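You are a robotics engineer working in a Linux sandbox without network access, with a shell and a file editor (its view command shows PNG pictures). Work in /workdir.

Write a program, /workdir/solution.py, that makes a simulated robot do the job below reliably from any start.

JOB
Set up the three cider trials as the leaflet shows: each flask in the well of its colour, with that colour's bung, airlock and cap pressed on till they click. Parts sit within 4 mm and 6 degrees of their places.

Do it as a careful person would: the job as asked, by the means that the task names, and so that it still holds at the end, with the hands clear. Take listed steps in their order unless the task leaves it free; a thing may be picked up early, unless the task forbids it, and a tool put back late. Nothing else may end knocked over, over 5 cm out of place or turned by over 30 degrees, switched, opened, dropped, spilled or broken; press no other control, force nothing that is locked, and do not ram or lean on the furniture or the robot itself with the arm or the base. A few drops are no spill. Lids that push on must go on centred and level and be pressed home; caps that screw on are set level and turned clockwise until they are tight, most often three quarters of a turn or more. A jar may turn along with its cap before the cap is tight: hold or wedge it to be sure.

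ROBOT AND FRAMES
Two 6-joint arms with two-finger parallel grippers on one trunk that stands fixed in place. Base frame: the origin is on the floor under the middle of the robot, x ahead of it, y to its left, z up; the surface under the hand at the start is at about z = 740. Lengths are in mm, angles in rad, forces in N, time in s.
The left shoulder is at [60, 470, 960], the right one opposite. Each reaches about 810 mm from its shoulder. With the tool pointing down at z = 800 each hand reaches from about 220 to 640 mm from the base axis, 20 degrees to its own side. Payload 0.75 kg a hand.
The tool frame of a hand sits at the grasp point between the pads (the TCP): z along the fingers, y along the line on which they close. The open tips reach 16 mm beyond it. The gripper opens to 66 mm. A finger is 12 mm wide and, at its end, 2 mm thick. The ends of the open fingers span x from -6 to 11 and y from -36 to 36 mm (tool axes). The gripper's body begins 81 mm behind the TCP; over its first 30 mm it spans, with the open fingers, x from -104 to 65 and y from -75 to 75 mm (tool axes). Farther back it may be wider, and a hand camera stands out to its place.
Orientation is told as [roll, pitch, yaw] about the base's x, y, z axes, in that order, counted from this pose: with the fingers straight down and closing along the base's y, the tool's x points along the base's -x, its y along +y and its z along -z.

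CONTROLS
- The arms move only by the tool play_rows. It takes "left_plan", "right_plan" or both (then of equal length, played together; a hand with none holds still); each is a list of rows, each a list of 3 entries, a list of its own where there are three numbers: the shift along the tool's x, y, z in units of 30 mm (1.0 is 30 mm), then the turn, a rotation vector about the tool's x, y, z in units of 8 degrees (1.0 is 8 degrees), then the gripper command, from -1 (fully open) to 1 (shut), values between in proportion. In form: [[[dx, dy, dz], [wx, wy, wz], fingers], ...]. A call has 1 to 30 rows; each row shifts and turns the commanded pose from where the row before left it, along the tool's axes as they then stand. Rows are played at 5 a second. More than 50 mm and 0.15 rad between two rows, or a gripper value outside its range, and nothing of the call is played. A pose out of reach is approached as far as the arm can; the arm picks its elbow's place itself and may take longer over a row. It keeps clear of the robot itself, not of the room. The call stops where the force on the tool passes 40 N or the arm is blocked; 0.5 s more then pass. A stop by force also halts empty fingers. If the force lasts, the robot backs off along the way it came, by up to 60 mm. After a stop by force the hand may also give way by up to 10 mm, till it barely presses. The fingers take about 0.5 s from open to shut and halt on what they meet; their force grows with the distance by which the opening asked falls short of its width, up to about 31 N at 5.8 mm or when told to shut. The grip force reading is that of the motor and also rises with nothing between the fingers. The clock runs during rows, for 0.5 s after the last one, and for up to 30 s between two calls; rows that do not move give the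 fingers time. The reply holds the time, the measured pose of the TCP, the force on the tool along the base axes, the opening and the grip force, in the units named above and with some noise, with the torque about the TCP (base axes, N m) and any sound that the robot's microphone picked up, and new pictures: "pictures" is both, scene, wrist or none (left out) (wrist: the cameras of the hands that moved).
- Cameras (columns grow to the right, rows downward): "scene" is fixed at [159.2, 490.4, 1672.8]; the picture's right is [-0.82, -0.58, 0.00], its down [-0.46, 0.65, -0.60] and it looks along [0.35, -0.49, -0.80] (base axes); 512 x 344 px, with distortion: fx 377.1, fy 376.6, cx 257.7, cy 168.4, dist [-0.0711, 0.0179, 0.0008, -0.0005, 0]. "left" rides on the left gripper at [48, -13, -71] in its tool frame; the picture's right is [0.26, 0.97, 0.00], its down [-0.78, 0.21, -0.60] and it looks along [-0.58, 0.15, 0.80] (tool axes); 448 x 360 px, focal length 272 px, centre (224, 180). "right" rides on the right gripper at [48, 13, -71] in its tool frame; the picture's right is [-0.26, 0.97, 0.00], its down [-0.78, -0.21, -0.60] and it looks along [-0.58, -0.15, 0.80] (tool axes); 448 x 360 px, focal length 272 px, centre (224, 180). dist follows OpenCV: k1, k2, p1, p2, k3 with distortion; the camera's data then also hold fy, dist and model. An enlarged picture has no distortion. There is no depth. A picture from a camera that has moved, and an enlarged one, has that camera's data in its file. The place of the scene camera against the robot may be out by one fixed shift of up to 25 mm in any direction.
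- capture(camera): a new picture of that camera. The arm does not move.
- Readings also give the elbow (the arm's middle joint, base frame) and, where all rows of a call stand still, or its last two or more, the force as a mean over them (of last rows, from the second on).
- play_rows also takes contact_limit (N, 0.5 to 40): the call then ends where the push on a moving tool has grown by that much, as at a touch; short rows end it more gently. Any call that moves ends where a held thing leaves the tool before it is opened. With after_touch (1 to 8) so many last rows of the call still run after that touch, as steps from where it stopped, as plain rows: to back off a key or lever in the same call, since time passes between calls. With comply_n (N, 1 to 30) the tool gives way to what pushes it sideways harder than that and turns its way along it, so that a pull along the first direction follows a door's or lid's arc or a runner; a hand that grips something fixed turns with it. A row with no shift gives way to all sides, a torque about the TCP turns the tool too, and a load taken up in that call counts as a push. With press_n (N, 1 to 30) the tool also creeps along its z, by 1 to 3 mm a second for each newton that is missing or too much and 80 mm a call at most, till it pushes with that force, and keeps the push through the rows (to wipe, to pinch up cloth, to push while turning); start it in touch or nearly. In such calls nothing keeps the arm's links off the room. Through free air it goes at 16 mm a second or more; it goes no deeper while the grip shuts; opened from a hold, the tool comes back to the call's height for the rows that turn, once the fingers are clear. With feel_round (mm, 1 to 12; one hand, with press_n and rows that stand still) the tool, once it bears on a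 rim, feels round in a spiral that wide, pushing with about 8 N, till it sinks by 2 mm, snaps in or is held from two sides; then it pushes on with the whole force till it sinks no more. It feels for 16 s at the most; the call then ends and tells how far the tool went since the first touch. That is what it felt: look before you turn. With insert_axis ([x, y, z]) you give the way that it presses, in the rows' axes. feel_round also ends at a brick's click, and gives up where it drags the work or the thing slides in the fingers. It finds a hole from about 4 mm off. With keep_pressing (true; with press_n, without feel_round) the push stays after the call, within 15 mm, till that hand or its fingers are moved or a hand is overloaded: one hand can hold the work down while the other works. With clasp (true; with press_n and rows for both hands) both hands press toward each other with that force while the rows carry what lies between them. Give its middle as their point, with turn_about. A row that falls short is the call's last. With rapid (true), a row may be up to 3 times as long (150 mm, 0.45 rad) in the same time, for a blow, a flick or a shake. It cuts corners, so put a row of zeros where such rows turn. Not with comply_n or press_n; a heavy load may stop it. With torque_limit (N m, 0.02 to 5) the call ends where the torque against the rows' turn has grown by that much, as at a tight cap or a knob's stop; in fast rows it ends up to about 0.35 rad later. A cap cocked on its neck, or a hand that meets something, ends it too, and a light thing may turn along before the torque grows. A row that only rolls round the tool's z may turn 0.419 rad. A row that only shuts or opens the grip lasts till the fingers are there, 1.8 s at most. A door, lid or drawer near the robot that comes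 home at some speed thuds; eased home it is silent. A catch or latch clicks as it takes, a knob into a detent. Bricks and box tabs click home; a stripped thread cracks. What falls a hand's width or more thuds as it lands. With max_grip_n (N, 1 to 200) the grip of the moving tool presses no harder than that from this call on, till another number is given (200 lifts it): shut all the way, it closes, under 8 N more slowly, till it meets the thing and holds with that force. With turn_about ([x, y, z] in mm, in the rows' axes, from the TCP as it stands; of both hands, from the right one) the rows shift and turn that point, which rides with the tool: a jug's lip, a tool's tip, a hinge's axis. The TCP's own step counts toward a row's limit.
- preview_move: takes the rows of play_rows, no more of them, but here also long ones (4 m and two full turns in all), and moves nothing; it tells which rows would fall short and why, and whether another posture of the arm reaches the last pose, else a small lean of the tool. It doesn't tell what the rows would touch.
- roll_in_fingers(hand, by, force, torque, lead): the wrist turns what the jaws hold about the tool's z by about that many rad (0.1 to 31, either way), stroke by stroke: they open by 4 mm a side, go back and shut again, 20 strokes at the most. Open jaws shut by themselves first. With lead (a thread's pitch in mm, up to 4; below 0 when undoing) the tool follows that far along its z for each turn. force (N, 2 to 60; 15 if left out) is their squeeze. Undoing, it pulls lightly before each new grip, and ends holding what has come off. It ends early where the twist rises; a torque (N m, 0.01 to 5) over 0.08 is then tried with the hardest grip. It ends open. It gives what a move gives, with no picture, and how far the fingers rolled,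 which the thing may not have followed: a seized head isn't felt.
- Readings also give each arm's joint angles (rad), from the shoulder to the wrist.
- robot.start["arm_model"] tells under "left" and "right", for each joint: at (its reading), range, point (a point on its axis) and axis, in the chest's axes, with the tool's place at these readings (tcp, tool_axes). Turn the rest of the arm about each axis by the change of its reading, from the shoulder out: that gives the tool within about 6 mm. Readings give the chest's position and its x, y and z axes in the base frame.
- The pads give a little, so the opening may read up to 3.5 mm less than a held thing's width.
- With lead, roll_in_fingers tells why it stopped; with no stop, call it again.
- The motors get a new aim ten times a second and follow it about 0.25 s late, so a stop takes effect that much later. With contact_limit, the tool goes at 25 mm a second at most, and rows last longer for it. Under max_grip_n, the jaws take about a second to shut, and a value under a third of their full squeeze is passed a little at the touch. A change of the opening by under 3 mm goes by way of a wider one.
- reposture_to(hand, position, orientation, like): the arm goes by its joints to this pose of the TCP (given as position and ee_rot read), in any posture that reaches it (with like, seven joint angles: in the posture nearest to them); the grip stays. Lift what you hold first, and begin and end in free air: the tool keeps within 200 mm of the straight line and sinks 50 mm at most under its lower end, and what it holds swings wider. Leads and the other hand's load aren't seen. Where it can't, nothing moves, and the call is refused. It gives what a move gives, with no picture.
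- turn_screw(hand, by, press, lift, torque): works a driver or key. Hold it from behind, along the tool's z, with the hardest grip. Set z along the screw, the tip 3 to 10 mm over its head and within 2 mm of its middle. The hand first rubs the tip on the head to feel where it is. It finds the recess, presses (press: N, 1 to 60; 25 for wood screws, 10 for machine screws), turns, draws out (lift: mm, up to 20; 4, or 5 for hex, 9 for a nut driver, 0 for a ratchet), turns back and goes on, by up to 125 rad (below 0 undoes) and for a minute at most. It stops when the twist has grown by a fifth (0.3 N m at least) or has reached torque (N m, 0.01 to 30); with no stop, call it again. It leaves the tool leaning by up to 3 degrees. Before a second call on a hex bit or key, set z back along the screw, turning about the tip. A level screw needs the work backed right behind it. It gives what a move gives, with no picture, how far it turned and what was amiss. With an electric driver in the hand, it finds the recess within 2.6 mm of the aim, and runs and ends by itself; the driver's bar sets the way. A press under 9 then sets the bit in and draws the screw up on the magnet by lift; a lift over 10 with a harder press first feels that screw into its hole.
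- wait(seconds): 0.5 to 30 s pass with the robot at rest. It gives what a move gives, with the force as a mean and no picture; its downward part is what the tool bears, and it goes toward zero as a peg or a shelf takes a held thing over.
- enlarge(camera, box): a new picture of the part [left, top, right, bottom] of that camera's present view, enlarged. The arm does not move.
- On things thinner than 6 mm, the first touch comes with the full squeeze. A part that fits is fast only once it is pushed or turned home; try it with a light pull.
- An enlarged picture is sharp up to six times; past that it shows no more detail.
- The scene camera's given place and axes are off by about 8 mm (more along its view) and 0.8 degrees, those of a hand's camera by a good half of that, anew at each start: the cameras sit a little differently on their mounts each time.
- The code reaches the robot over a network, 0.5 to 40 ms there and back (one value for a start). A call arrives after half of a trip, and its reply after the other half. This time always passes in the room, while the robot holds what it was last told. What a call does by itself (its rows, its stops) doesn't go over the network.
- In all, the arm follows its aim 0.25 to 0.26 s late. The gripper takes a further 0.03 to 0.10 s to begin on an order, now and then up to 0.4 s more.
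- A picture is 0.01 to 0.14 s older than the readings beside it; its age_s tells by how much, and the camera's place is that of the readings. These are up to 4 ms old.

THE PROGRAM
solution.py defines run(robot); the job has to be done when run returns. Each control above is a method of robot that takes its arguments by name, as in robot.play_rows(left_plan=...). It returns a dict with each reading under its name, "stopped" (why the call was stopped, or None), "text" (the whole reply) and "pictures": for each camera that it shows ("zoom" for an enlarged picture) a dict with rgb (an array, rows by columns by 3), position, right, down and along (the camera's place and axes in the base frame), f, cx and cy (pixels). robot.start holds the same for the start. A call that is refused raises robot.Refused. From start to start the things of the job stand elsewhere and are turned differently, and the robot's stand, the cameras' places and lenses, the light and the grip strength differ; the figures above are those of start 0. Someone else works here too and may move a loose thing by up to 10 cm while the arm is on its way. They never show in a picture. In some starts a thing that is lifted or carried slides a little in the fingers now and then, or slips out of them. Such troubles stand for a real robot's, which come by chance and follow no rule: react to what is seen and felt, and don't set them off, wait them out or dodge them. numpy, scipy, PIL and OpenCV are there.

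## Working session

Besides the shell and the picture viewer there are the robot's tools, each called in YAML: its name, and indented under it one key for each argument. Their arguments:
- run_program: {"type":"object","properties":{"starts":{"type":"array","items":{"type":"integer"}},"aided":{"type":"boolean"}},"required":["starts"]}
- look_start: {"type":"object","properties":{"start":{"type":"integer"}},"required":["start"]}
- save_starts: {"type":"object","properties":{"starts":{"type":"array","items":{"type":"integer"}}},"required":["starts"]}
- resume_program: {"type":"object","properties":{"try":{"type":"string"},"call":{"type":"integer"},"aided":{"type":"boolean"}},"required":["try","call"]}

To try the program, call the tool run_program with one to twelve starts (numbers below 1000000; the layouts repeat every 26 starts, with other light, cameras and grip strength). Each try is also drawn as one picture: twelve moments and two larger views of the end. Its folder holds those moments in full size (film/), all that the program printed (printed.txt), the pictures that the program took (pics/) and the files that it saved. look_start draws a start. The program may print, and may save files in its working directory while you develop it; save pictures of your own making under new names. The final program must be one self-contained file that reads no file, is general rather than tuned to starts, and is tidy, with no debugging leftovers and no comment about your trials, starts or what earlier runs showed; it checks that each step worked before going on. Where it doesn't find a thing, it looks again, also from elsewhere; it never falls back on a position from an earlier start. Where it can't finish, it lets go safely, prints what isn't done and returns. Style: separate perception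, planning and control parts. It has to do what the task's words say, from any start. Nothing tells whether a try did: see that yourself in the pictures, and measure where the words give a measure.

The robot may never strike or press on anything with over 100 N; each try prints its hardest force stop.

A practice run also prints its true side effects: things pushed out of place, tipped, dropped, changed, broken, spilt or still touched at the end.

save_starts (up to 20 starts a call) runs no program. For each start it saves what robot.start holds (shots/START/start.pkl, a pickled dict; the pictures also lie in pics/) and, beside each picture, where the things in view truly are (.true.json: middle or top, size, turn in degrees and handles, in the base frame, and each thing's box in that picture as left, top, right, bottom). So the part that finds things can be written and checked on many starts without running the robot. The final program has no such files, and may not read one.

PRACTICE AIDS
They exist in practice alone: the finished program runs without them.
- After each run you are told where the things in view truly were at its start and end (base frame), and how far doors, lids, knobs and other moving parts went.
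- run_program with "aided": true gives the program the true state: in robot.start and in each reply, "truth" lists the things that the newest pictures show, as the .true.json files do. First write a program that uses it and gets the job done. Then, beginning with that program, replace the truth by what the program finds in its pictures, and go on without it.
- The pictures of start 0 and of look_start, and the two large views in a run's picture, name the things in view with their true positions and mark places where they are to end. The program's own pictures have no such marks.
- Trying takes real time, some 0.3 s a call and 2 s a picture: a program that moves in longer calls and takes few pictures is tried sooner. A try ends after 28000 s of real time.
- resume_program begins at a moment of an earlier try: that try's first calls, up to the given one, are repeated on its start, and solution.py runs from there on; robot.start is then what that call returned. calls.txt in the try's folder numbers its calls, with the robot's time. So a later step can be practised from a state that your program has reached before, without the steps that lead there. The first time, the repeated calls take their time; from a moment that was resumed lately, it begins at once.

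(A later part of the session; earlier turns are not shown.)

```bash
cd /workdir && cat src/d_planning.py
```

```text
# ======================================================================================
# Planning
# ======================================================================================

ROBOT_BODY = [Solid(box((-300, 185), (-700, 700), (600, 838)))] + [
    Solid(box((-60, 150), (y - 90, y + 90), (800, 1030))) for y in (-470, 470)]
FINGER_GAP = 7.0
TIP_CENTRE = np.array([np.mean(TIP_X), 0, TIP_Z])


class Room:
    """The table and a set of solids to keep clear of."""

    ENOUGH = 60.0

    def __init__(self, solids):
        self.solids = ROBOT_BODY + solids
        self.lows = np.array([solid.corners.min(axis=0) for solid in self.solids])
        self.highs = np.array([solid.corners.max(axis=0) for solid in self.solids])

    def gap(self, points, enough=ENOUGH):
        """The least distance of the points from the solids, up to what is enough."""
        lows, highs, least = self.lows - enough, self.highs + enough, enough
        for i in np.nonzero(np.all((lows < points.max(axis=0)) & (highs > points.min(axis=0)), axis=1))[0]:
            near = points[np.all((points > lows[i]) & (points < highs[i]), axis=1)]
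            least = self.solids[i].distance(near).min(initial=least)
        return least

    def clearance(self, kinematics, q, opening, load=None):
        """How free an arm is; the farther a part is from the fingertips, the more room it asks for."""
        elbow, wrist, _, tool = kinematics.links(q)
        fingers = np.vstack([transform(tool @ frame, FINGER_SKIN) for frame in finger_frames(opening)])
        body = transform(tool, BODY_SKIN)
        gaps = [self.gap(fingers), fingers[:, 2].min() - TABLE + 8,
                self.gap(body) - 4, body[:, 2].min() - TABLE - 4,
                self.gap(np.linspace((elbow + wrist) / 2, wrist, 6), 2 * self.ENOUGH) - FOREARM_RADIUS - 8]
        if load is not None:
            carried = transform(tool, load)
            gaps += [self.gap(carried), carried[:, 2].min() - TABLE]
        return min(gaps)


@dataclass(eq=False)
class Grip:
    """The tool's pose in a round thing's frame, up to a spin about the thing's axis."""
    pose: np.ndarray
    width: float
    cost: float
    for_pressing: bool


def grips_on(width, floor, overshoot, tilts, for_pressing=True, flips=(0,), cost=0.0):
    """Grips whose fingertips end at the floor's height and reach a little past the axis."""
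    grips = []
    for tilt, flip in itertools.product(np.array(tilts) * DEG, flips):
        axes = leaning(0, tilt) @ turn_z(flip * np.pi)
        tip = np.array([overshoot, 0, np.ptp(TIP_X) / 2]) * np.sin(tilt) + UP * floor
        grips.append(Grip(make_pose(tip - axes @ TIP_CENTRE, axes), width, cost, for_pressing))
    return grips


GRIPS = {
    "flask": grips_on(36, 104, 12, range(0, 61, 5)),
    "bung": grips_on(34, 17.5, 7, range(0, 56, 5)),
    "cap": grips_on(39, 3.5, 7, range(0, 56, 5)),
    "airlock": (grips_on(32, 44, 9, range(10, 91, 5), flips=(0, 1))
                + grips_on(32, 58, 9, range(100, 141, 10), False, (0, 1))
                + grips_on(15.6, 17, 4.5, (70, 80, 90), False, (0, 1), cost=1.5)),
}


@dataclass
class Stance:
    """A hand holding a thing at one place, and how wide it can open there."""
    hand: str
    grip: Grip
    pose: np.ndarray
    tool: np.ndarray
    q: np.ndarray
    opening: float
    cost: float


class Site:
    """A place of a thing, with the best stance there for each hand and grip."""

    LEAST_CLEARANCE, GOOD_CLEARANCE = 2.0, 10.0

    def __init__(self, world, kind, pose, room, pressing=False, side_leans=range(-45, 46, 9)):
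        self.world, self.kind, self.room, self.grips = world, kind, room, GRIPS[kind]
        spins = np.array(side_leans) - 90 if is_lying(pose) else np.arange(0, 360, 7.5)
        self.poses = pose @ make_pose(axes=turn_z(spins * DEG))
        self.tools = self.poses @ np.array([grip.pose for grip in self.grips])[:, None]
        self.rise = 45.0 + (WELL_DEPTH if kind == "flask" else 0)
        self.postures, self.costs, self.stances = {}, {}, {}
        for hand, arm in world.arms.items():
            q, above = arm.posture(self.tools), arm.posture(shifted(self.tools, UP * self.rise))
            cost = arm.kinematics.strain(q, pressing) + 0.5 * np.abs(q - above).max(axis=-1)
            cost += 0.8 * self.tools[..., 2, 1] ** 2 / 0.25 + 0.5 * (1 - self.tools[..., 2, 2] ** 2) * (1 + pressing)
            cost += np.array([grip.cost if grip.for_pressing or not pressing else np.inf
                              for grip in self.grips])[:, None]
            self.postures[hand], self.costs[hand] = q, np.nan_to_num(cost, nan=np.inf, posinf=np.inf)

    def bounds(self, hand):
        return self.costs[hand].min(axis=1)

    def stance(self, hand, index):
        if (hand, index) not in self.stances:
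            best = None
            for spin in np.argsort(self.costs[hand][index]):
                if self.costs[hand][index, spin] >= (best.cost if best else np.inf):
                    break
                stance = self.tried(hand, index, spin)
                if stance and (best is None or stance.cost < best.cost):
                    best = stance
            self.stances[hand, index] = best
        return self.stances[hand, index]

    def tried(self, hand, index, spin):
        arm, grip, tool = self.world.arms[hand], self.grips[index], self.tools[index, spin]
        q = self.postures[hand][index, spin]

        def clearance(opening):
            lowest = min(transform(tool @ frame, FINGER_END)[:, 2].min() for frame in finger_frames(opening))
            least = self.room.clearance(arm.kinematics, q, opening) if lowest > TABLE + 1.5 else -np.inf
            for height in (20, self.rise) if least > self.LEAST_CLEARANCE else ():
                above = arm.kinematics.solve(shifted(tool, UP * height))
                least = min(least, self.room.clearance(arm.kinematics, above, opening))
            return least

        narrow = grip.width + 2 * FINGER_GAP
        least = clearance(narrow)
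        if least < self.LEAST_CLEARANCE:
            return None
        opening = FULL_OPENING if clearance(FULL_OPENING) > min(least, self.GOOD_CLEARANCE) - 0.5 else narrow
        tight = max(self.GOOD_CLEARANCE - least, 0) / (self.GOOD_CLEARANCE - self.LEAST_CLEARANCE)
        cost = self.costs[hand][index, spin] + 2 * tight ** 2
        return Stance(hand, grip, self.poses[spin], tool, q, opening, cost)


@dataclass
class Transfer:
    """One hand takes a thing at one place and brings it to another."""
    take: Stance
    bring: Stance
    final: bool = False

    @property
    def cost(self):
        return self.take.cost + self.bring.cost


def transfer_bounds(source, target):
    return sorted((bound, hand, index) for hand in HANDS
                  for index, bound in enumerate(source.bounds(hand) + target.bounds(hand)))


def best_transfer(source, target, limit=np.inf):
    best = None
    for bound, hand, index in transfer_bounds(source, target):
        if bound >= (best.cost if best else limit):
            break
        take = source.stance(hand, index)
        bring = take and target.stance(hand, index)
        if bring and take.cost + bring.cost < (best.cost if best else limit):
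            best = Transfer(take, bring)
    return best


class Planner:
    """Decides, from the world model alone, how things are taken, where they go and how to look."""

    RELAY_COST = 2.0
    PATH_MARGIN = 24.0

    def __init__(self, world):
        self.world = world

    def room(self, without=(), arm=None):
        """The furniture, the things that no hand holds, and an arm if one is named."""
        solids = self.world.furniture() + (self.world.arm_solids(arm) if arm else [])
        for thing in self.world.known():
            if thing not in without and (thing.place not in HANDS or thing.place == arm):
                solids += self.world.solids_of(thing)
        return Room(solids)

    def later_room(self, thing):
        """The room as it may be when the thing's turn has come, with the stacks built that high."""
        solids = self.world.furniture()
        for neighbour in self.world.known("stand", *STACK):
            if neighbour is not thing:
                level = STACK.index(neighbour.kind) if neighbour.kind in STACK else np.inf
                if level <= STACK.index(thing.kind):
                    solids += self.world.solids_of(neighbour, self.world.seat(neighbour))
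                if level >= STACK.index(thing.kind) and neighbour.place == "table":
                    solids += self.world.solids_of(neighbour)
        return Room(solids)

    # ---- taking things to their places

    def seat_site(self, thing, room):
        return Site(self.world, thing.kind, self.world.seat(thing), room, pressing=True)

    def free_spots(self, thing, room):
        """Resting poses on the table in front of the rack and beside it, well clear of all else."""
        middle = self.world.pose(self.world.things["well", "green"])[:3, 3]
        azimuths = np.arange(0, 2 * np.pi, 30 * DEG) if thing.kind in LYING_KINDS else [0.0]
        step = 50 if thing.kind in LYING_KINDS else 30
        for x, y in itertools.product(np.arange(270, middle[0] + 100, step), middle[1] + np.arange(-420, 421, step)):
            for azimuth in azimuths:
                pose = resting_pose(thing.kind, (x, y), azimuth)
                gap = room.gap(transform(pose, thing.shape.skin))
                if gap > 14:
                    yield pose, max(40 - gap, 0) / 26

    def relay(self, thing, source, seat, now, later, limit):
        """The first leg of the best way by a spot on the table, and the cost of both legs."""
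        options = []
        for pose, crowding in self.free_spots(thing, Room(now.solids + later.solids)):
            spot = Site(self.world, thing.kind, pose, now, side_leans=[0])
            bound = transfer_bounds(source, spot)[0][0] + transfer_bounds(spot, seat)[0][0] + crowding
            options.append((bound, crowding, pose, spot))
        best = None
        for bound, crowding, pose, spot in sorted(options, key=lambda option: option[0])[:60]:
            if bound >= limit - (0.3 if best else 0):
                break
            first = best_transfer(source, spot, limit - crowding)
            again = first and Site(self.world, thing.kind, pose, later, side_leans=[0])
            second = first and best_transfer(again, seat, limit - crowding - first.cost)
            if second:
                best, limit = first, first.cost + second.cost + crowding
        return best, limit

    def next_transfer(self, thing):
        """The thing's way to its seat, or to a spot on the table from which that way is better."""
        room = self.room(without=[thing])
        source, seat = Site(self.world, thing.kind, self.world.pose(thing), room), self.seat_site(thing, room)
        direct = best_transfer(source, seat)
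        limit = direct.cost - self.RELAY_COST if direct else np.inf
        detour = limit > 1.5 and self.relay(thing, source, seat, room, room, limit)[0]
        if direct and not detour:
            direct.final = True
        return detour or direct

    def early_transfer(self, thing):
        """A move to a better spot for a part that will be hard to take once the stacks stand."""
        now, later = self.room(without=[thing]), self.later_room(thing)
        at_present, then = (Site(self.world, thing.kind, self.world.pose(thing), room) for room in (now, later))
        seat = self.seat_site(thing, later)
        direct = best_transfer(then, seat)
        limit = direct.cost - self.RELAY_COST if direct else np.inf
        return limit > 1.5 and self.relay(thing, at_present, seat, now, later, limit)[0]

    # ---- paths

    def carried_skin(self, hand):
        held = self.world.held_by(hand)
        return transform(self.world.local_pose(held), held.shape.skin) if held else None

    def lifted(self, hand, q, height):
        """The posture raised to that height, and drawn in as far as it must be."""
        arm = self.world.arms[hand]
        tool = arm.kinematics.forward(q)
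        inward = -turn_z(q[0])[:, 0] * np.arange(0, 200, 20)[:, None]
        postures = arm.posture(shifted(tool, inward + UP * (height - tool[2, 3])))
        return next((p for p in postures if np.abs(p - q).max() < 1.3), None)

    def route(self, hand, goal):
        """Postures to go through by the joints, ending at the goal, or None."""
        arm, room, load = self.world.arms[hand], self.room(arm=other(hand)), self.carried_skin(hand)
        kinematics, held = arm.kinematics, self.world.held_by(hand)
        start = kinematics.solve(arm.tool())

        def clearance(q):
            return room.clearance(kinematics, q, arm.state.opening, load)

        ends = [(kinematics.forward(q)[:3, 3], clearance(q)) for q in (start, goal)]

        @functools.lru_cache(None)
        def passable(a, b):
            a, b = np.array(a), np.array(b)
            for q in np.linspace(a, b, int(kinematics.effort(a, b) / 20) + 2):
                tool = kinematics.forward(q)
                needed = min(self.PATH_MARGIN, *(gap - 2 + 0.2 * norm(tool[:3, 3] - at) for at, gap in ends))
                if clearance(q) < needed:
                    return False
                if held and held.kind == "flask" and (tool @ self.world.local_pose(held))[2, 2] < np.cos(20 * DEG):
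                    return False
            return True

        def ways_up(q):
            z = kinematics.forward(q)[2, 3]
            raised = [self.lifted(hand, q, height) for height in (870, 930, 990, 1050, 1110) if height > z + 25]
            return [[]] + [[p] for p in raised if p is not None]

        middles = [[]] + ways_up((start + goal) / 2)[1:]
        paths = [[start] + a + b + c + [goal] for a, b, c in itertools.product(ways_up(start), middles, ways_up(goal))]
        paths.sort(key=lambda path: sum(kinematics.effort(a, b) + 40 for a, b in zip(path, path[1:])))
        return next((path[1:] for path in paths
                     if all(passable(tuple(a), tuple(b)) for a, b in zip(path, path[1:]))), None)

    def parking(self, hand):
        tool = make_pose([330, 500 * SIDE[hand], 1060], leaning(0, 0))
        return self.world.arms[hand].kinematics.solve(tool)

    def in_the_way(self, hand, q):
        """Whether the other arm is close to this posture of the hand."""
        kinematics = self.world.arms[hand].kinematics
        points = np.vstack([transform(kinematics.forward(q), hand_skin(FULL_OPENING)),
                            kinematics.forearm_solid(q).corners])
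        return min(solid.distance(points).min() for solid in self.world.arm_solids(other(hand))) < 55

    # ---- looking

    def path_to_view(self, hand, things, near=None, across=None, elevations=(15, 75), distance=150):
        """A path to a posture from which the hand's camera sees the things, or None: close to the posture
        near, from about the given distance, and if it can, square to the level direction across."""
        world, arm = self.world, self.world.arms[hand]
        near = arm.state.q if near is None else near
        centre = np.mean([world.mark_centre(thing) for thing in things], axis=0)
        azimuth, tilt, flip, aim, length = (values.ravel() for values in np.meshgrid(
            np.arange(0, 360, 15) * DEG, np.arange(-30, 61, 15) * DEG, (0, np.pi),
            np.array([18, 33, 46]) * DEG, distance * np.array([0.85, 1, 1.3, 1.7, 2.2])))
        axes = turn_z(azimuth) @ turn_y(-tilt) @ FINGERS_DOWN @ turn_z(flip)
        eye = arm.mount()[:3, 3]
        local = np.column_stack([-np.sin(aim), np.full(len(aim), -eye[1] / 110), np.cos(aim)])
        rays = np.einsum("nij,nj->ni", axes, local)
        tools = make_pose(centre - rays * length[:, None] - axes @ eye, axes)
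        postures, elevation = arm.posture(tools), np.arcsin(-rays[:, 2].clip(-1, 1)) / DEG
        cost = 0.3 * np.abs(postures - near) @ [2, 2, 2, 1, 1, 0.7] + 0.3 * arm.kinematics.strain(postures, False)
        cost += 0.7 * length / distance + np.maximum(elevations[0] - elevation, elevation - elevations[1]).clip(0) / 8
        if across is not None:
            cost += 5 * (rays @ across) ** 2
        room, views = self.room(), []
        for i in np.argsort(cost)[:np.isfinite(cost).sum()]:
            if len(views) > 5 and cost[i] > min(views)[0]:
                break
            if room.clearance(arm.kinematics, postures[i], arm.state.opening) < 18:
                continue
            shares = [world.share_in_sight(thing, hand, tools[i]) for thing in things]
            if min(shares) > 0.35 and not self.in_the_way(hand, postures[i]):
                views.append((cost[i] + 5 * sum(max(0.9 - share, 0) for share in shares), i))
        paths = (self.route(hand, postures[i]) for _, i in sorted(views)[:6])
        return next((path for path in paths if path), None)

    def window(self, hand, points):
        """The part of the camera's view to enlarge for these points, or None if that gains little."""
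        arm = self.world.arms[hand]
        pixels = arm.lens.project(arm.camera(), points).clip(0, arm.lens.size)
        half = max((np.ptp(pixels, axis=0) / arm.lens.size).max(), 1 / 6) * arm.lens.size / 2
        if half[0] > 0.35 * arm.lens.size[0]:
            return None
        middle = ((pixels.min(axis=0) + pixels.max(axis=0)) / 2).clip(half, arm.lens.size - half)
        return [int(round(value)) for value in (*(middle - half), *(middle + half))]


class Search:
    """Chooses views of the table by the chance that they show the things that are missing."""

    CELLS = box(np.arange(215, 800, 25), np.arange(-675, 676, 25), (TABLE + 20,))

    def __init__(self, planner, things):
        self.planner, self.world = planner, planner.world
        self.chances = {}
        for thing in things:
            chance = np.ones(len(self.CELLS))
            if thing.base is not None:
                chance += 100 * np.exp(-0.5 * (np.linalg.norm(self.CELLS - thing.last_seen, axis=1) / 90) ** 2)
            self.chances[thing] = np.outer((0, 1) if thing.kind == "flask" else (1, 0.2), chance / chance.sum())
        self.views = []
        for hand, arm in self.world.arms.items():
            for x, y, z, turn, tilt in itertools.product(
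                    range(240, 561, 80), range(-20, 621, 80), (1000, 1060), (-50, -25, 0, 25, 50), (-15, 5, 25)):
                position = np.array([x, y * SIDE[hand], z])
                azimuth = azimuth_of(position - arm.kinematics.shoulder) + turn * DEG
                tool = make_pose(position, leaning(azimuth, tilt * DEG))
                q = arm.posture(tool)
                if arm.kinematics.strain(q, False) < 1.2:
                    self.views.append((hand, q, self.quality(hand, tool, [])))

    def quality(self, hand, tool, solids):
        """How well each cell is seen from above, as small parts need, and from the side, as flasks do."""
        arm = self.world.arms[hand]
        camera = tool @ arm.mount()
        eye = camera[:3, 3]
        seen = arm.lens.contains(arm.lens.project(camera, self.CELLS), 25)
        for solid in finger_solids(tool, FULL_OPENING) + solids:
            seen[seen] = ~solid.hides(eye, self.CELLS[seen], 4)
        distance = np.linalg.norm(self.CELLS - eye, axis=1)
        steepness = (eye[2] - self.CELLS[:, 2]) / distance
        return seen * np.array([np.clip((620 - distance) / 200, 0, 1) * (steepness > 0.55),
                                np.clip((800 - distance) / 250, 0, 1) * np.clip((0.82 - steepness) / 0.1, 0, 1)])

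    def next_view(self, hands):
        """The hand and the posture that promise most, or None when little is left to see."""
        chance = sum(chance for thing, chance in self.chances.items() if not thing.place)
        count = sum(not thing.place for thing in self.chances)

        def promise(hand, q, quality):
            return (chance * quality).sum() / count / (1 + 0.12 * np.abs(q - self.world.arms[hand].state.q).sum())

        room, options = self.planner.room(), []
        for hand, q, _ in sorted((view for view in self.views if view[0] in hands), key=lambda v: -promise(*v))[:40]:
            kinematics = self.world.arms[hand].kinematics
            if room.clearance(kinematics, q, FULL_OPENING) > 25:
                options.append((hand, q, self.quality(hand, kinematics.forward(q), room.solids[len(ROBOT_BODY):])))
        best = max(options, key=lambda option: promise(*option), default=None)
        if best is None or promise(*best) < 0.004:
            return None
        self.views = [view for view in self.views if view[1] is not best[1]]
        for chance in self.chances.values():
            chance *= 1 - 0.75 * best[2]
        return best[:2]
```

```bash
cd /workdir && cat src/e_control.py src/f_skills.py
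```

```text
# ======================================================================================
# Control
# ======================================================================================

class Setback(Exception):
    """A step did not work out; it may be tried again."""


class Arm:
    """Moves one arm. The command runs ahead of the joints by their sag and their friction."""

    SAG = np.array([0, 3.6, 1.5, 28, 5.9, 0]) * 1e-3
    FRICTION = np.array([3.5, 13, 6.9, 1.4, 1.0, 5.5]) * 1e-3

    def __init__(self, robots, hand):
        self.robots, self.world, self.hand = robots, robots.world, hand
        self.model = self.world.arms[hand]
        self.kinematics = self.model.kinematics
        self.lag = np.zeros(6)
        self.fingers = -1.0

    def take(self, reply):
        q = self.kinematics.solve(read_pose(reply, self.hand))
        rough = self.kinematics.from_reading(reply[f"{self.hand}_joint angles"])
        if not np.abs(q - rough).max() < 0.03:
            q = rough
        torques = self.kinematics.gravity(q, self.world.load(self.hand))
        self.model.take(ArmState(q, reply[f"{self.hand}_opening"], torques))
        self.force = np.array(reply[f"{self.hand}_force"])

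    @property
    def q(self):
        return self.model.state.q

    @property
    def opening(self):
        return self.model.state.opening

    def command(self, q, lag):
        sag = self.SAG * self.kinematics.gravity(q, self.world.load(self.hand))
        return self.kinematics.forward(q - sag + lag)

    def row(self, shift=np.zeros(3), turn=np.zeros(3)):
        return [(shift / 30).tolist(), (turn / (8 * DEG)).tolist(), self.fingers]

    def rows_through(self, path):
        """Rows that take the joints through the path, and the lag that they will end with."""
        q, lag, rows = self.q, self.lag, []
        before = self.command(q, lag)
        for point in path:
            lag = np.clip(lag + (point - q) * 8, -self.FRICTION, self.FRICTION)
            q, after = point, self.command(point, lag)
            step = inverse(before) @ after
            parts = int(max(norm(step[:3, 3]) / 48, norm(rotation_vector(step)) / 0.145)) + 1
            for part in range(parts):
                piece = inverse(blend(before, after, part / parts)) @ blend(before, after, (part + 1) / parts)
                rows.append(self.row(piece[:3, 3], rotation_vector(piece)))
            before = after
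        return rows, lag

    def play(self, rows, **options):
        return self.robots.call("play_rows", **{f"{self.hand}_plan": rows}, pictures="none", **options)

    def follow(self, path, **options):
        """Plays a path of joint readings; gives the last reply."""
        rows, lag = self.rows_through(path)
        rows.append(self.row())
        for part in np.array_split(np.arange(len(rows)), -(-len(rows) // 30)):
            reply = self.play([rows[i] for i in part], **options)
            if reply["stopped"]:
                self.lag = np.zeros(6)
                return reply
        self.lag = np.clip(lag + path[-1] - self.q, -self.FRICTION, self.FRICTION)
        return reply

    def paced(self, corners, pace):
        """Points along a joint-space polyline, at most pace mm apart, eased in and out."""
        fine = np.vstack([corners[0]] + [np.linspace(a, b, 13)[1:] for a, b in zip(corners, corners[1:])])
        poses = [self.kinematics.forward(q) for q in fine]
        steps = [inverse(a) @ b for a, b in zip(poses, poses[1:])]
        effort = np.cumsum([0] + [max(norm(step[:3, 3]), 300 * norm(rotation_vector(step)), 1e-6) for step in steps])
        count = int(effort[-1] / pace) + 1
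        speed = np.convolve(np.ones(count), np.ones(3 if count > 2 else 1))
        stations = np.cumsum(speed) / speed.sum() * effort[-1]
        return np.column_stack([np.interp(stations, effort, joint) for joint in fine.T])

    def readings_for(self, poses):
        readings = [self.model.reading_for(pose, self.world.load(self.hand)) for pose in poses]
        if np.isnan(readings).any():
            raise Setback(f"the {self.hand} hand cannot reach that far")
        return readings

    def travel(self, postures, pace=40, **options):
        """Goes by the joints through the true postures."""
        readings = self.readings_for([self.kinematics.forward(q) for q in postures])
        corners = [self.q] + readings
        return self.follow(np.vstack([self.paced(leg, pace) for leg in zip(corners, corners[1:])]), **options)

    def slide(self, goal, pace=20, **options):
        """Goes straight to a true pose."""
        start = self.model.tool()
        count = int(norm(goal[:3, 3] - start[:3, 3]) / 25) + 1
        readings = self.readings_for([blend(start, goal, (i + 1) / count) for i in range(count)])
        return self.follow(self.paced([self.q] + readings, pace), **options)

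    def settle(self, goal, within=1.0, tries=3):
        """Closes the last millimetres to a true pose; gives the distance that is left."""
        for attempt in range(tries + 1):
            off = inverse(goal) @ self.model.tool()
            error = max(norm(off[:3, 3]), 60 * norm(rotation_vector(off)))
            if error < within or attempt == tries or self.slide(goal)["stopped"]:
                return error

    def set_opening(self, opening, **options):
        self.fingers = float(np.clip(1 - 2 * opening / FULL_OPENING, -1, 1))
        return self.play([self.row()], **options)


class Robot:
    """The two arms and their cameras; every reply goes into the world model."""

    def __init__(self, robot, world):
        self.robot, self.world = robot, world
        self.arms = {hand: Arm(self, hand) for hand in HANDS}
        self.take(robot.start)

    def take(self, reply):
        for hand, arm in self.arms.items():
            if f"{hand}_position" in reply:
                arm.take(reply)

    def call(self, control, **arguments):
        try:
            reply = getattr(self.robot, control)(**arguments)
        except self.robot.Refused as refusal:
            raise Setback(f"{control} was refused: {refusal}") from refusal
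        self.take(reply)
        return reply

    def picture(self, hand, window=None):
        """A new picture of a hand's camera, or an enlarged one of a window of its view."""
        if window is None:
            data = self.call("capture", camera=hand)["pictures"][hand]
        else:
            data = self.call("enlarge", camera=hand, box=window)["pictures"]["zoom"]
        return Picture(hand, data, {name: arm.state for name, arm in self.world.arms.items()})


class Skills:
    """What the hands can do: go somewhere, look, search, take a thing, set it down, press it home."""

    def __init__(self, robot):
        self.world = World(robot.start)
        self.robot = Robot(robot, self.world)
        self.planner = Planner(self.world)
        self.arms = self.robot.arms

    # ---- moving

    def go(self, hand, q):
        """Takes an arm to a posture on a free path; the other arm gives way if it must."""
        path = None if self.planner.in_the_way(hand, q) else self.planner.route(hand, q)
        if path is None:
            self.park(other(hand))
            path = self.planner.route(hand, q)
        self.travel(hand, path)

    def park(self, hand):
        self.travel(hand, self.planner.route(hand, self.planner.parking(hand)))

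    def travel(self, hand, path):
        if path is None:
            raise Setback(f"the {hand} hand has no free path")
        held = self.world.held_by(hand)
        stopped = self.arms[hand].travel(path, pace=30 if held else 45)["stopped"]
        if stopped:
            raise Setback(f"the {hand} hand was stopped: {stopped}")

    # ---- looking

    def look_closely(self, hand, things):
        """Takes a picture that is enlarged around the things; tells which of them were seen."""
        marks = np.vstack([transform(self.world.pose(thing), mark) for thing in things for mark in thing.shape.marks])
        window = self.planner.window(hand, (marks[:, None] + box(*[(-9, 9)] * 3)).reshape(-1, 3))
        return self.world.observe(self.robot.picture(hand, window), things)

    def look_around(self, hand):
        """Takes a whole picture, and a closer one of each patch that may be a missing thing."""
        picture = self.robot.picture(hand)
        seen = self.world.observe(picture)
        for thing in [thing for thing in seen if not thing.place and thing.kind in STACK]:
            for hint in self.world.candidates(thing, picture)[:1]:
                window = self.planner.window(hand, transform(hint.pose, thing.shape.skin * 1.5))
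                if window and hint.match > 0.45:
                    seen.update(self.world.observe(self.robot.picture(hand, window), [thing]))
        return seen

    def survey(self):
        """Calibrates the cameras and finds the rack, the leaflet and the loose things."""
        for hand in HANDS:
            self.arms[hand].set_opening(FULL_OPENING)
            self.park(hand)
        search, pictures = Search(self.planner, list(self.world.things.values())), []
        for hand in HANDS:
            for _ in range(6):
                self.go(*search.next_view([hand]))
                pictures.append(self.robot.picture(hand))
            self.world.calibrate_camera([picture for picture in pictures if picture.hand == hand])
        wells = [self.world.things["well", colour] for colour in COLOURS]
        while True:
            self.world.review(pictures * 2, wells)
            if all(well.place for well in wells):
                self.world.locate_leaflet(pictures)
                if self.world.leaflet:
                    break
            view = search.next_view(HANDS)
            if view is None:
                break
            self.go(*view)
            pictures.append(self.robot.picture(view[0]))
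        for well in self.world.known("well"):
            well.place = "stack"
        self.world.review(pictures)
        self.search(search)

    def search(self, search):
        """Looks from one new place after another till nothing is missing or nothing is left unseen."""
        while any(not thing.place for thing in search.chances):
            view = search.next_view([hand for hand in HANDS if not self.world.held_by(hand)])
            if view is None:
                break
            self.go(*view)
            self.look_around(view[0])

    def find(self, thing):
        if not thing.place:
            self.search(Search(self.planner, [thing]))
        if not thing.place:
            raise Setback(f"the {thing} is nowhere to be seen")

    # ---- taking

    def approach(self, thing, plan):
        """Looks at the thing from near the planned stance, and plans anew till the plan stands."""
        checked = None
        for _ in range(6):
            self.find(thing)
            transfer = plan(thing)
            if not transfer:
                raise Setback(f"no hand can get at the {thing}")
            stance = transfer.take
            if checked and checked.hand == stance.hand and norm(checked.tool[:3, 3] - stance.tool[:3, 3]) < 25:
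                return transfer
            if self.planner.in_the_way(stance.hand, stance.q):
                self.park(other(stance.hand))
            view = {"flask": dict(elevations=(25, 50), distance=230)}.get(thing.kind, dict(elevations=(45, 85)))
            path = self.planner.path_to_view(stance.hand, [thing], stance.q, **view)
            if path:
                self.travel(stance.hand, path)
                seen = self.look_around(stance.hand)[thing]
                if thing.place and not (self.look_closely(stance.hand, [thing])[thing] or seen):
                    self.world.lost(thing)
            checked = stance if thing.place else None
        raise Setback(f"the {thing} could not be made out")

    def take(self, thing, stance):
        """Comes down on the thing, grips it and lifts it."""
        hand, arm = stance.hand, self.arms[stance.hand]
        relative = inverse(self.world.pose(thing)) @ stance.tool
        first = self.world.pose(thing)

        def above(height):
            return shifted(self.world.pose(thing) @ relative, UP * height)

        arm.set_opening(stance.opening)
        self.go(hand, arm.kinematics.solve(above(40)))
        for height in (12, 0):
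            if self.world.share_in_sight(thing, hand) > 0.3:
                seen = self.world.observe(self.robot.picture(hand), [thing])[thing]
                if seen is False or norm(self.world.pose(thing)[:3, 3] - first[:3, 3]) > 10:
                    raise Setback(f"the {thing} is not where it was")
            arm.slide(above(height), pace=12)
        arm.settle(above(0), within=1.2)
        arm.set_opening(0)
        if not -5 < arm.opening - stance.grip.width < 2.5:
            missed = arm.opening
            arm.set_opening(stance.opening)
            arm.slide(above(40))
            raise Setback(f"the fingers shut to {missed:.0f} mm and not on the {thing}")
        self.world.grasped(thing, hand)
        arm.slide(shifted(arm.model.tool(), UP * 45), pace=12)

    # ---- bringing

    def tool_for(self, thing, pose):
        """The tool's pose that puts a held thing's foot and axis there, with the least turn."""
        now = self.world.pose(thing)
        goal = make_pose(pose[:3, 3], shortest_turn(now[:3, 2], pose[:3, 2]) @ now[:3, :3])
        return goal @ inverse(self.world.local_pose(thing))

    def carry(self, thing, stance, height):
        """Brings a held thing to that height over the stance."""
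        hand = stance.hand
        self.go(hand, self.arms[hand].kinematics.solve(shifted(stance.tool, UP * height)))
        self.world.loosen(thing, [2, 0, 2, 0, 3 * DEG])

    def line_up(self, thing, height):
        """Holds the thing over its seat, watched by the other hand's camera from two sides."""
        hand, watcher = thing.place, other(thing.place)
        arm, pair = self.arms[hand], [thing, self.world.support(thing)]

        def goal():
            return self.tool_for(thing, shifted(self.world.seat(thing), UP * height))

        self.look_closely(hand, [thing])
        arm.slide(shifted(goal(), UP * 6))
        across = None
        for _ in range(2):
            path = self.planner.path_to_view(watcher, pair, across=across, elevations=(10, 40), distance=250)
            if path is None:
                break
            self.travel(watcher, path)
            self.look_around(watcher)
            self.look_closely(watcher, pair)
            across = turn_z(azimuth_of(self.world.mark_centre(thing) - self.arms[watcher].model.camera()[:3, 3]))[:, 0]
        arm.settle(goal(), within=0.7)
        self.look_closely(watcher, pair)
        arm.settle(goal(), within=0.7)

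    def let_go(self, thing, stance, place):
        arm = self.arms[stance.hand]
        self.world.released(thing, place)
        arm.set_opening(stance.opening)
        arm.slide(shifted(arm.model.tool(), UP * 45), pace=12)
        arm.set_opening(FULL_OPENING)
```

```bash
cd /workdir && cat dev/rec.py dev/s3.py dev/load.py dev/build.py dev/lagan.py; ls runs; cat runs/009_start14/notes.txt | tail -80
```

```text
import pickle, time
np.set_printoptions(suppress=True,precision=2,linewidth=200)
class Recorder:
    def __init__(s,robot):
        s._r=robot; s.start=robot.start; s.Refused=robot.Refused; s.log=[('start',{},robot.start)]; s.truth={}; s.note(robot.start)
    def note(s,r):
        for t in r.get('truth') or []: s.truth[t['name']]=t
    def __getattr__(s,name):
        def f(**k):
            r=getattr(s._r,name)(**k); s.log.append((name,k,r)); s.note(r); return r
        return f
    def save(s): pickle.dump(s.log,open('log.pkl','wb'))
NAMES={'sweet cider flask':('flask','red'),'sharp cider flask':('flask','green'),'bitter cider flask':('flask','blue'),'airlock stand':('stand','wood')}
for _k in ('bung','airlock','cap'):
    for _c in COLOURS: NAMES[f'{_c} {_k}']=(_k,_c)
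def note(*a):
    print(*a,file=open('notes.txt','a'))
def errors(world,truth):
    out=[]
    for n,t in truth.items():
        if n not in NAMES: continue
        th=world.things[NAMES[n]]
        if not th.place: out.append(f'{th}:MISSING'); continue
        P=world.pose(th); c=transform(P,UP*th.shape.height/2); e=c-t['centre']; s=f'{th.colour[0]}{th.kind[0]}:{norm(e):.0f}'
        if th.kind=='airlock' and t['tilt']>45: s+=f'@{(azimuth_of(P[:3,2])/DEG-t["yaw"]+180)%180-90:.0f}'
        out.append(s)
    return ' '.join(out)
def freeze(o):
    "plain-data snapshot of a world"
    w=o
    return dict(x=w.estimate.x.copy(),cov=w.estimate.cov.copy(),leaflet=None if w.leaflet is None else w.leaflet.corners,
        things={k:{a:b for a,b in vars(t).items()} for k,t in w.things.items()},
        arms={h:dict(gains=a.gains,state=dict(vars(a.state))) for h,a in w.arms.items()})
def thaw(w,d):
    w.estimate.x,w.estimate.cov=d['x'].copy(),d['cov'].copy(); w.leaflet=None if d['leaflet'] is None else Solid(d['leaflet'])
    for k,t in d['things'].items(): vars(w.things[k]).update(t)
    for h,a in d['arms'].items(): w.arms[h].gains=a['gains']; w.arms[h].state=ArmState(**a['state'])
    return w
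def rel_err(world,truth,thing):
    "estimated and true offset of a thing's middle from its support's"
    def name(t): return next((n for n,k in NAMES.items() if k==(t.kind,t.colour)),None)
    def mid(t): return transform(world.pose(t),UP*t.shape.height/2)
    s=world.support(thing); t=truth.get(name(thing)); u=truth.get(name(s))
    out=f'{thing}: est-true {mid(thing)-t["centre"]} tilt est {angle_between(world.pose(thing)[:3,2],UP)/DEG:.1f} true {t["tilt"]} over seat {world.pose(thing)[:3,3]-world.seat(thing)[:3,3]}' if t else ''
    if t and u: out+=f' true rel {np.array(t["centre"])-u["centre"]} est rel {mid(thing)-mid(s)}'
    return out
def checkpoint(sk,robot,name,**extra):
    pickle.dump(dict(world=freeze(sk.world),arms={h:(a.lag,a.fingers) for h,a in sk.arms.items()},start=robot.log[0][2] if 'arm_model' in robot.log[0][2] else robot.first,**extra),open(f'cp_{name}.pkl','wb'))
    note('CHECKPOINT',name,'after call',len(robot.log)-1)
def trace(cls,name,fmt):
    f=getattr(cls,name)
    def g(s,*a,**k):
        r=f(s,*a,**k); note(f'[{len(REC.log)-1}]',fmt(s,r,*a,**k)); return r
    setattr(cls,name,g)
def off(s,goal):
    T=s.model.tool(); return f'{T[:3,3]-goal[:3,3]} {rotation_vector(T@inverse(goal))/DEG}'
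trace(Arm,'slide',lambda s,r,goal,**k:f'slide {s.hand} off {off(s,goal)} F {s.force} {r["stopped"] or ""}')
trace(Arm,'travel',lambda s,r,ps,**k:f'travel {s.hand} n={len(ps)} to {s.model.tool()[:3,3].round()} z {s.model.tool()[:3,2]} off {off(s,s.kinematics.forward(ps[-1]))} {r["stopped"] or ""}')
trace(Arm,'set_opening',lambda s,r,o,**k:f'open {s.hand} {o:.0f} -> {s.opening} grip {r[s.hand+"_gripper_force"]}')
trace(Skills,'look_closely',lambda s,r,h,ts:f'close {h} '+' | '.join(f'{t}={v}' for t,v in r.items())+'  '+(rel_err(s.world,REC.truth,ts[0]) if ts[0].place and ts[0].kind in STACK and s.world.support(ts[0]).place else ''))
trace(Skills,'look_around',lambda s,r,h:f'around {h} '+' '.join(f'{t.colour[0]}{t.kind[0]}{"+" if v else "-"}' for t,v in r.items() if v is not None))
def run(robot):
    global REC
    REC=robot=Recorder(robot); t0=time.time()
    try:
        sk=Skills(robot); w=sk.world; sk.survey()
        note(sum(n in('capture','enlarge') for n,_,_ in robot.log),f'{time.time()-t0:.0f}s',errors(w,robot.truth),w.leaflet is not None)
        checkpoint(sk,robot,'survey')
        f=w.things['flask','green']; tr=sk.approach(f,sk.planner.next_transfer); note(tr.final,tr.take.cost,tr.bring.cost)
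        sk.take(f,tr.take); sk.carry(f,tr.bring,WELL_DEPTH+25); sk.line_up(f,WELL_DEPTH+6); arm=sk.arms[f.place]
        for h in (18,8,-3): arm.slide(sk.tool_for(f,shifted(w.seat(f),UP*h)),pace=8)
        sk.let_go(f,tr.bring,'stack'); sk.look_closely(other(arm.hand),[f,w.support(f)])
        f=w.things['bung','green']; tr=sk.approach(f,sk.planner.next_transfer); note(tr.final,tr.take.cost,tr.bring.cost)
        sk.take(f,tr.take); sk.carry(f,tr.bring,45); sk.line_up(f,21)
        checkpoint(sk,robot,'bung')
    finally: robot.save()
import glob,pickle,sys,json,time,os
for _p in sorted(glob.glob('/workdir/src/[a-z]_*.py')): exec(compile(open(_p).read(),_p,'exec'))
np.set_printoptions(suppress=True,precision=2,linewidth=200)
NAMES={'sweet cider flask':('flask','red'),'sharp cider flask':('flask','green'),'bitter cider flask':('flask','blue'),'airlock stand':('stand','wood')}
for _k in ('bung','airlock','cap'):
    for _c in COLOURS: NAMES[f'{_c} {_k}']=(_k,_c)
def load_log(run): return pickle.load(open(glob.glob(f'/workdir/runs/{run}/log.pkl')[0],'rb'))
import sys,glob
parts=sorted(glob.glob('/workdir/src/[a-z]_*.py'))+[f'/workdir/dev/{n}.py' for n in sys.argv[1:]]
open('/workdir/solution.py','w').write('\n\n'.join(open(p).read().strip('\n')+'\n' for p in parts))
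exec(open('/workdir/dev/load.py').read())
np.set_printoptions(precision=1,formatter={'float':lambda v:f'{v:6.1f}'})
def series(run,h):
    log=load_log(run); st=log[0][2]; k=Kinematics(st['arm_model'][h],np.array(st['chest position'])); T=read_pose(st,h); out=[]
    for i,(name,a,r) in enumerate(log):
        if name=='play_rows' and h+'_plan' in a:
            for d,w,g in a[h+'_plan']: T=T@make_pose(np.array(d)*30,rotation(np.array(w)*8*DEG))
            q=k.solve(read_pose(r,h)); out.append((i,len(a[h+'_plan']),k.solve(T),q,k.gravity(q,0),r[h+'_opening']))
    return out
if __name__=='__main__':
  for h,lo,hi in (('right',39,65),('left',73,101)):
    S=series(sys.argv[1],h)
    for p,c in zip(S,S[1:]):
        if lo<=c[0]<=hi: print(c[0],c[1],'dcmd',(c[2]-p[2])*1e3,'dq',(c[3]-p[3])*1e3,'lag',(c[2]-c[3]+Arm.SAG*c[4])*1e3)
002_start1
004_start14
005_start0
006_start0
007_start0
007_start12
007_start13
007_start16
007_start17
007_start2
007_start20
007_start23
007_start3
007_start5
007_start8
007_start9
008_start14
009_start14
[19] travel right n=1 to [ 481. -457.  999.] z [-0.27 -0.01 -0.96] off [ 1.3  3.1 -1.4] [-0.01  0.47  0.14] 
[21] travel right n=1 to [326.  17. 999.] z [ 0.01  0.09 -1.  ] off [ 6.3 -3.  -1. ] [ 0.08 -0.29 -0.5 ] 
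[23] travel right n=1 to [ 562. -378.  999.] z [-0.13 -0.23 -0.97] off [ 1.9  1.7 -0.9] [-0.21 -0.01  0.34] 
[25] travel right n=1 to [ 322. -221.  997.] z [-0.01  0.09 -1.  ] off [ 2.3 -1.4 -2.6] [0.08 0.23 0.29] 
[27] travel right n=1 to [ 239. -378. 1059.] z [-0.25 -0.   -0.97] off [-0.8  2.3 -1. ] [ 0.4  -0.38  0.88] 
[29] travel left n=1 to [ 320.  382. 1000.] z [ 0.37  0.21 -0.91] off [ 0.24  2.23 -0.2 ] [-0.45 -0.28  0.16] 
[30] around left ga+ ws+
[31] travel left n=1 to [318. 301. 996.] z [ 0.4   0.13 -0.91] off [-2.03  0.58 -3.96] [ 0.84  0.4  -0.37] 
[32] around left gb+ ba+ rc+ ws+
[33] travel right n=1 to [ 241. -380. 1000.] z [ 0.08 -0.04 -1.  ] off [ 0.72 -0.44 -0.05] [-0.09  0.2  -0.18] 
[34] around right rf+ bf+
15 84s rf:3 gf:4 bf:4 rb:7 ra:5@-1 rc:6 gb:6 ga:6@-0 gc:4 bb:6 ba:6@-0 bc:4 ws:6 True
CHECKPOINT survey after call 34
[35] travel right n=1 to [ 514. -308.  860.] z [ 0. -0. -1.] off [-1.36 -1.03  0.34] [-0.17 -0.05  0.1 ] 
[36] around right gf+
[37] close right green flask=True  green flask: est-true [ 1.26 -4.31 -0.13] tilt est 0.1 true 0 over seat [ 111.79 -291.53   -5.98]
True 0.16387938223876722 0.2980386365478571
[38] open right 66 -> 66.4 grip 0.1
[39] travel right n=2 to [ 609. -294.  898.] z [ 0.33  0.09 -0.94] off [-3.31  0.68 -3.02] [-0.15  0.1   0.12] 
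[40] slide right off [3.25 0.27 1.3 ] [ 0.1  -0.13  0.01] F [-0.2  0.6  0.9] 
[41] slide right off [-1.21 -1.96 -5.31] [-0.3   0.59 -0.07] F [-1.3 -1.   0.7] 
[42] slide right off [-0.11 -0.77 -3.85] [ 0.12  0.46 -0.23] F [-0.5 -0.2 -2.6] 
[43] slide right off [ 0.51 -0.64  0.46] [ 0.04 -0.09 -0.13] F [ 3.9  0.5 -1.2] 
[44] open right 0 -> 33.0 grip 33.4
[45] slide right off [ -3.81  -0.87 -12.78] [-0.16  1.19 -0.07] F [ 0.2  0.4 -8.2] 
[46] travel right n=2 to [501.  -0. 924.] z [ 0.25  0.24 -0.94] off [0.94 1.08 5.63] [ 0.11 -0.67  0.2 ] 
[47] close right green flask=None  green flask: est-true [ 3.13 -2.61  0.7 ] tilt est 0.9 true 1 over seat [ 2.5   1.45 56.85]
[48] slide right off [-0.84  1.39  2.52] [ 0.09 -0.27  0.56] F [-3.5 -3.6 -6. ] 
[49] travel left n=1 to [276.  99. 847.] z [ 0.43 -0.25 -0.87] off [-0.62  2.2  -1.93] [ 0.17 -0.03  0.29] 
[50] around left gw- rw- bw- gf+ ra+ gc+ bc+
[51] close left green flask=True | green well=True  green flask: est-true [ 1.77 -3.29  0.23] tilt est 0.5 true 0 over seat [-0.29  0.47 40.42]
[52] travel left n=3 to [524. 160. 833.] z [-0.12 -0.49 -0.86] off [-1.6  -3.24  2.29] [-0.72 -0.05  0.45] 
[53] around left gw- rw+ gf+ rf+ gb+ bc+
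[54] close left green flask=True | green well=True  green flask: est-true [ 2.35 -3.97 -0.18] tilt est 0.1 true 0 over seat [-0.03 -0.33 39.05]
[55] slide right off [1.07 0.88 4.35] [ 0.29 -0.27 -0.1 ] F [ 1.7  1.9 -2.9] 
[56] slide right off [-0.72 -0.75 -4.56] [-0.13  0.13  0.16] F [ 2.6  2.2 -4.1] 
[57] slide right off [-1.18 -1.75 -2.55] [-0.53  0.29  0.08] F [-2.4 -3.9 -6. ] 
[58] close left green flask=True | green well=True  green flask: est-true [ 2.18 -3.86 -0.18] tilt est 0.6 true 0 over seat [-1.52 -2.89 30.07]
[59] slide right off [-0.02 -0.16  0.62] [-0.17  0.04  0.03] F [-2.6 -4.3 -6.8] 
[60] slide right off [-0.34  0.41 -2.19] [ 0.27 -0.01 -0.05] F [-0.2  0.1 -4.6] 
[61] slide right off [-0.39 -0.41  0.62] [-0.16  0.12  0.05] F [-2.5 -2.5 -4.3] 
[62] slide right off [1.64 1.2  7.33] [ 0.37 -0.32 -0.01] F [0.8 0.9 6.6] 
[63] open right 66 -> 66.4 grip 0.1
[64] slide right off [0.68 1.05 1.01] [ 0.57 -0.56  0.19] F [-0.7  0.1 -1.4] 
[65] open right 66 -> 66.4 grip 0.1
[66] close left green flask=True | green well=False  green flask: est-true [ 1.57 -6.31 -1.99] tilt est 0.3 true 0 over seat [ 0.13 -1.25  2.46]
[67] travel left n=1 to [603. 148. 841.] z [ 0.23 -0.12 -0.97] off [1.68 1.23 1.55] [ 0.25 -0.1   0.04] 
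[68] around left gb+
[69] close left green bung=True  green bung: est-true [ 4.11 -4.84  0.48] tilt est 0.0 true 0 over seat [ 170.53  113.74 -123.04] true rel [168. 112. -61.] est rel [170.53 113.47 -58.54]
[70] travel left n=1 to [637. 129. 832.] z [ 0.35 -0.35 -0.87] off [-1.   -2.75  0.13] [ 0.29 -0.09 -0.5 ] 
[71] around left gb+
[72] close left green bung=True  green bung: est-true [ 4.08 -4.92  0.46] tilt est 0.0 true 0 over seat [ 170.49  113.67 -123.06] true rel [168. 112. -61.] est rel [170.49 113.4  -58.56]
True 0.5062766808855008 1.432693252980075
[73] open left 66 -> 66.2 grip 0.0
[74] travel left n=1 to [668. 110. 816.] z [ 0.5  -0.5  -0.71] off [1.12 0.11 1.44] [-0.06 -0.1  -0.1 ] 
[76] slide left off [-0.26  0.65 -2.12] [0.03 0.38 0.05] F [-5.3  2.8  1.4] 
[78] slide left off [ 1.89  1.76 -0.75] [ 0.08 -0.32  0.51] F [-4.2  2.5  1.9] 
[79] slide left off [ 1.31 -0.22 -0.17] [-0.04 -0.45 -0.11] F [ 1.5 -0.9 -1.1] 
[80] slide left off [-1.85  0.1  -3.13] [ 0.11  0.4  -0.41] F [ 6.  -1.8 -1.6] 
[81] slide left off [-0.4   0.02 -0.93] [0.08 0.01 0.15] F [ 2.4 -1.5 -2.5] 
[82] open left 0 -> 32.6 grip 32.3
[83] slide left off [-2.07  0.08 -4.58] [-0.16  0.   -0.33] F [ 6.3 -2.6 -3.9] 
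[84] travel right n=1 to [ 330. -498. 1064.] z [ 0.01 -0.   -1.  ] off [-0.23  2.04  3.9 ] [-0.22 -0.39  0.43] 
[85] travel left n=2 to [496.  -3. 938.] z [ 0.5  -0.48 -0.72] off [-0.06  0.78 -4.59] [0.76 0.91 0.33] 
[86] close left green bung=True  green bung: est-true [ 2.39 -4.46 -1.77] tilt est 0.5 true 1 over seat [-0.21  1.27 40.71] true rel [ -1.  -1. 105.] est rel [ -0.2    0.87 105.21]
[87] slide left off [0.43 1.26 1.94] [-0.12  0.03  0.31] F [ 0.5 -0.2  1.4] 
[88] travel right n=1 to [ 410. -218.  962.] z [ 0.06  0.25 -0.97] off [ 0.47 -4.82 -1.74] [-0.23  0.28 -0.55] 
[89] around right gw+ rw+ bw+ gf+ gb+ rb+ ga+ ba+ gc+ rc+ bc+ ws+
[90] close right green bung=True | green flask=True  green bung: est-true [ 2.71 -4.2  -2.02] tilt est 0.9 true 1 over seat [-1.72 -1.11 25.55] true rel [-2. -1. 91.] est rel [-1.53 -1.52 90.04]
[91] travel right n=2 to [255.  27. 905.] z [ 0.51  0.01 -0.86] off [ 1.68 -0.44  3.44] [ 0.52 -0.58  0.35] 
[92] around right gw- rw+ bw- gf+ rf+ gb+ ra+ gc+ bc+
[93] close right green bung=True | green flask=True  green bung: est-true [ 1.81 -4.95 -0.79] tilt est 1.0 true 1 over seat [-2.57 -1.09 24.14] true rel [-2. -1. 89.] est rel [-2.25 -1.47 88.63]
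[94] slide left off [-0.83 -1.29  2.45] [-0.14  0.07 -0.13] F [-0.3 -1.2  1.4] 
[95] slide left off [ 0.47 -1.09 -0.68] [ 0.01 -0.01 -0.03] F [ 0.4 -0.3  1.3] 
[96] slide left off [ 0.64 -0.21 -1.02] [ 0.16 -0.15  0.1 ] F [ 3.1 -3.4 -0.7] 
[97] close right green bung=True | green flask=True  green bung: est-true [ 2.16 -4.83 -0.93] tilt est 0.4 true 1 over seat [ 0.87 -0.07 19.98] true rel [ 1.  0. 85.] est rel [ 1.06 -0.35 84.48]
[98] slide left off [ 0.21  0.78 -2.74] [0.41 0.19 0.09] F [ 4.1 -4.5 -0.6] 
[99] slide left off [-0.52 -0.85 -0.46] [-0.36  0.31  0.09] F [ 3.2 -3.9 -1.2] 
[100] slide left off [-0.72 -0.64 -0.56] [-0.4   0.27  0.09] F [ 4.3 -4.1 -0.8] 
CHECKPOINT bung after call 100
```

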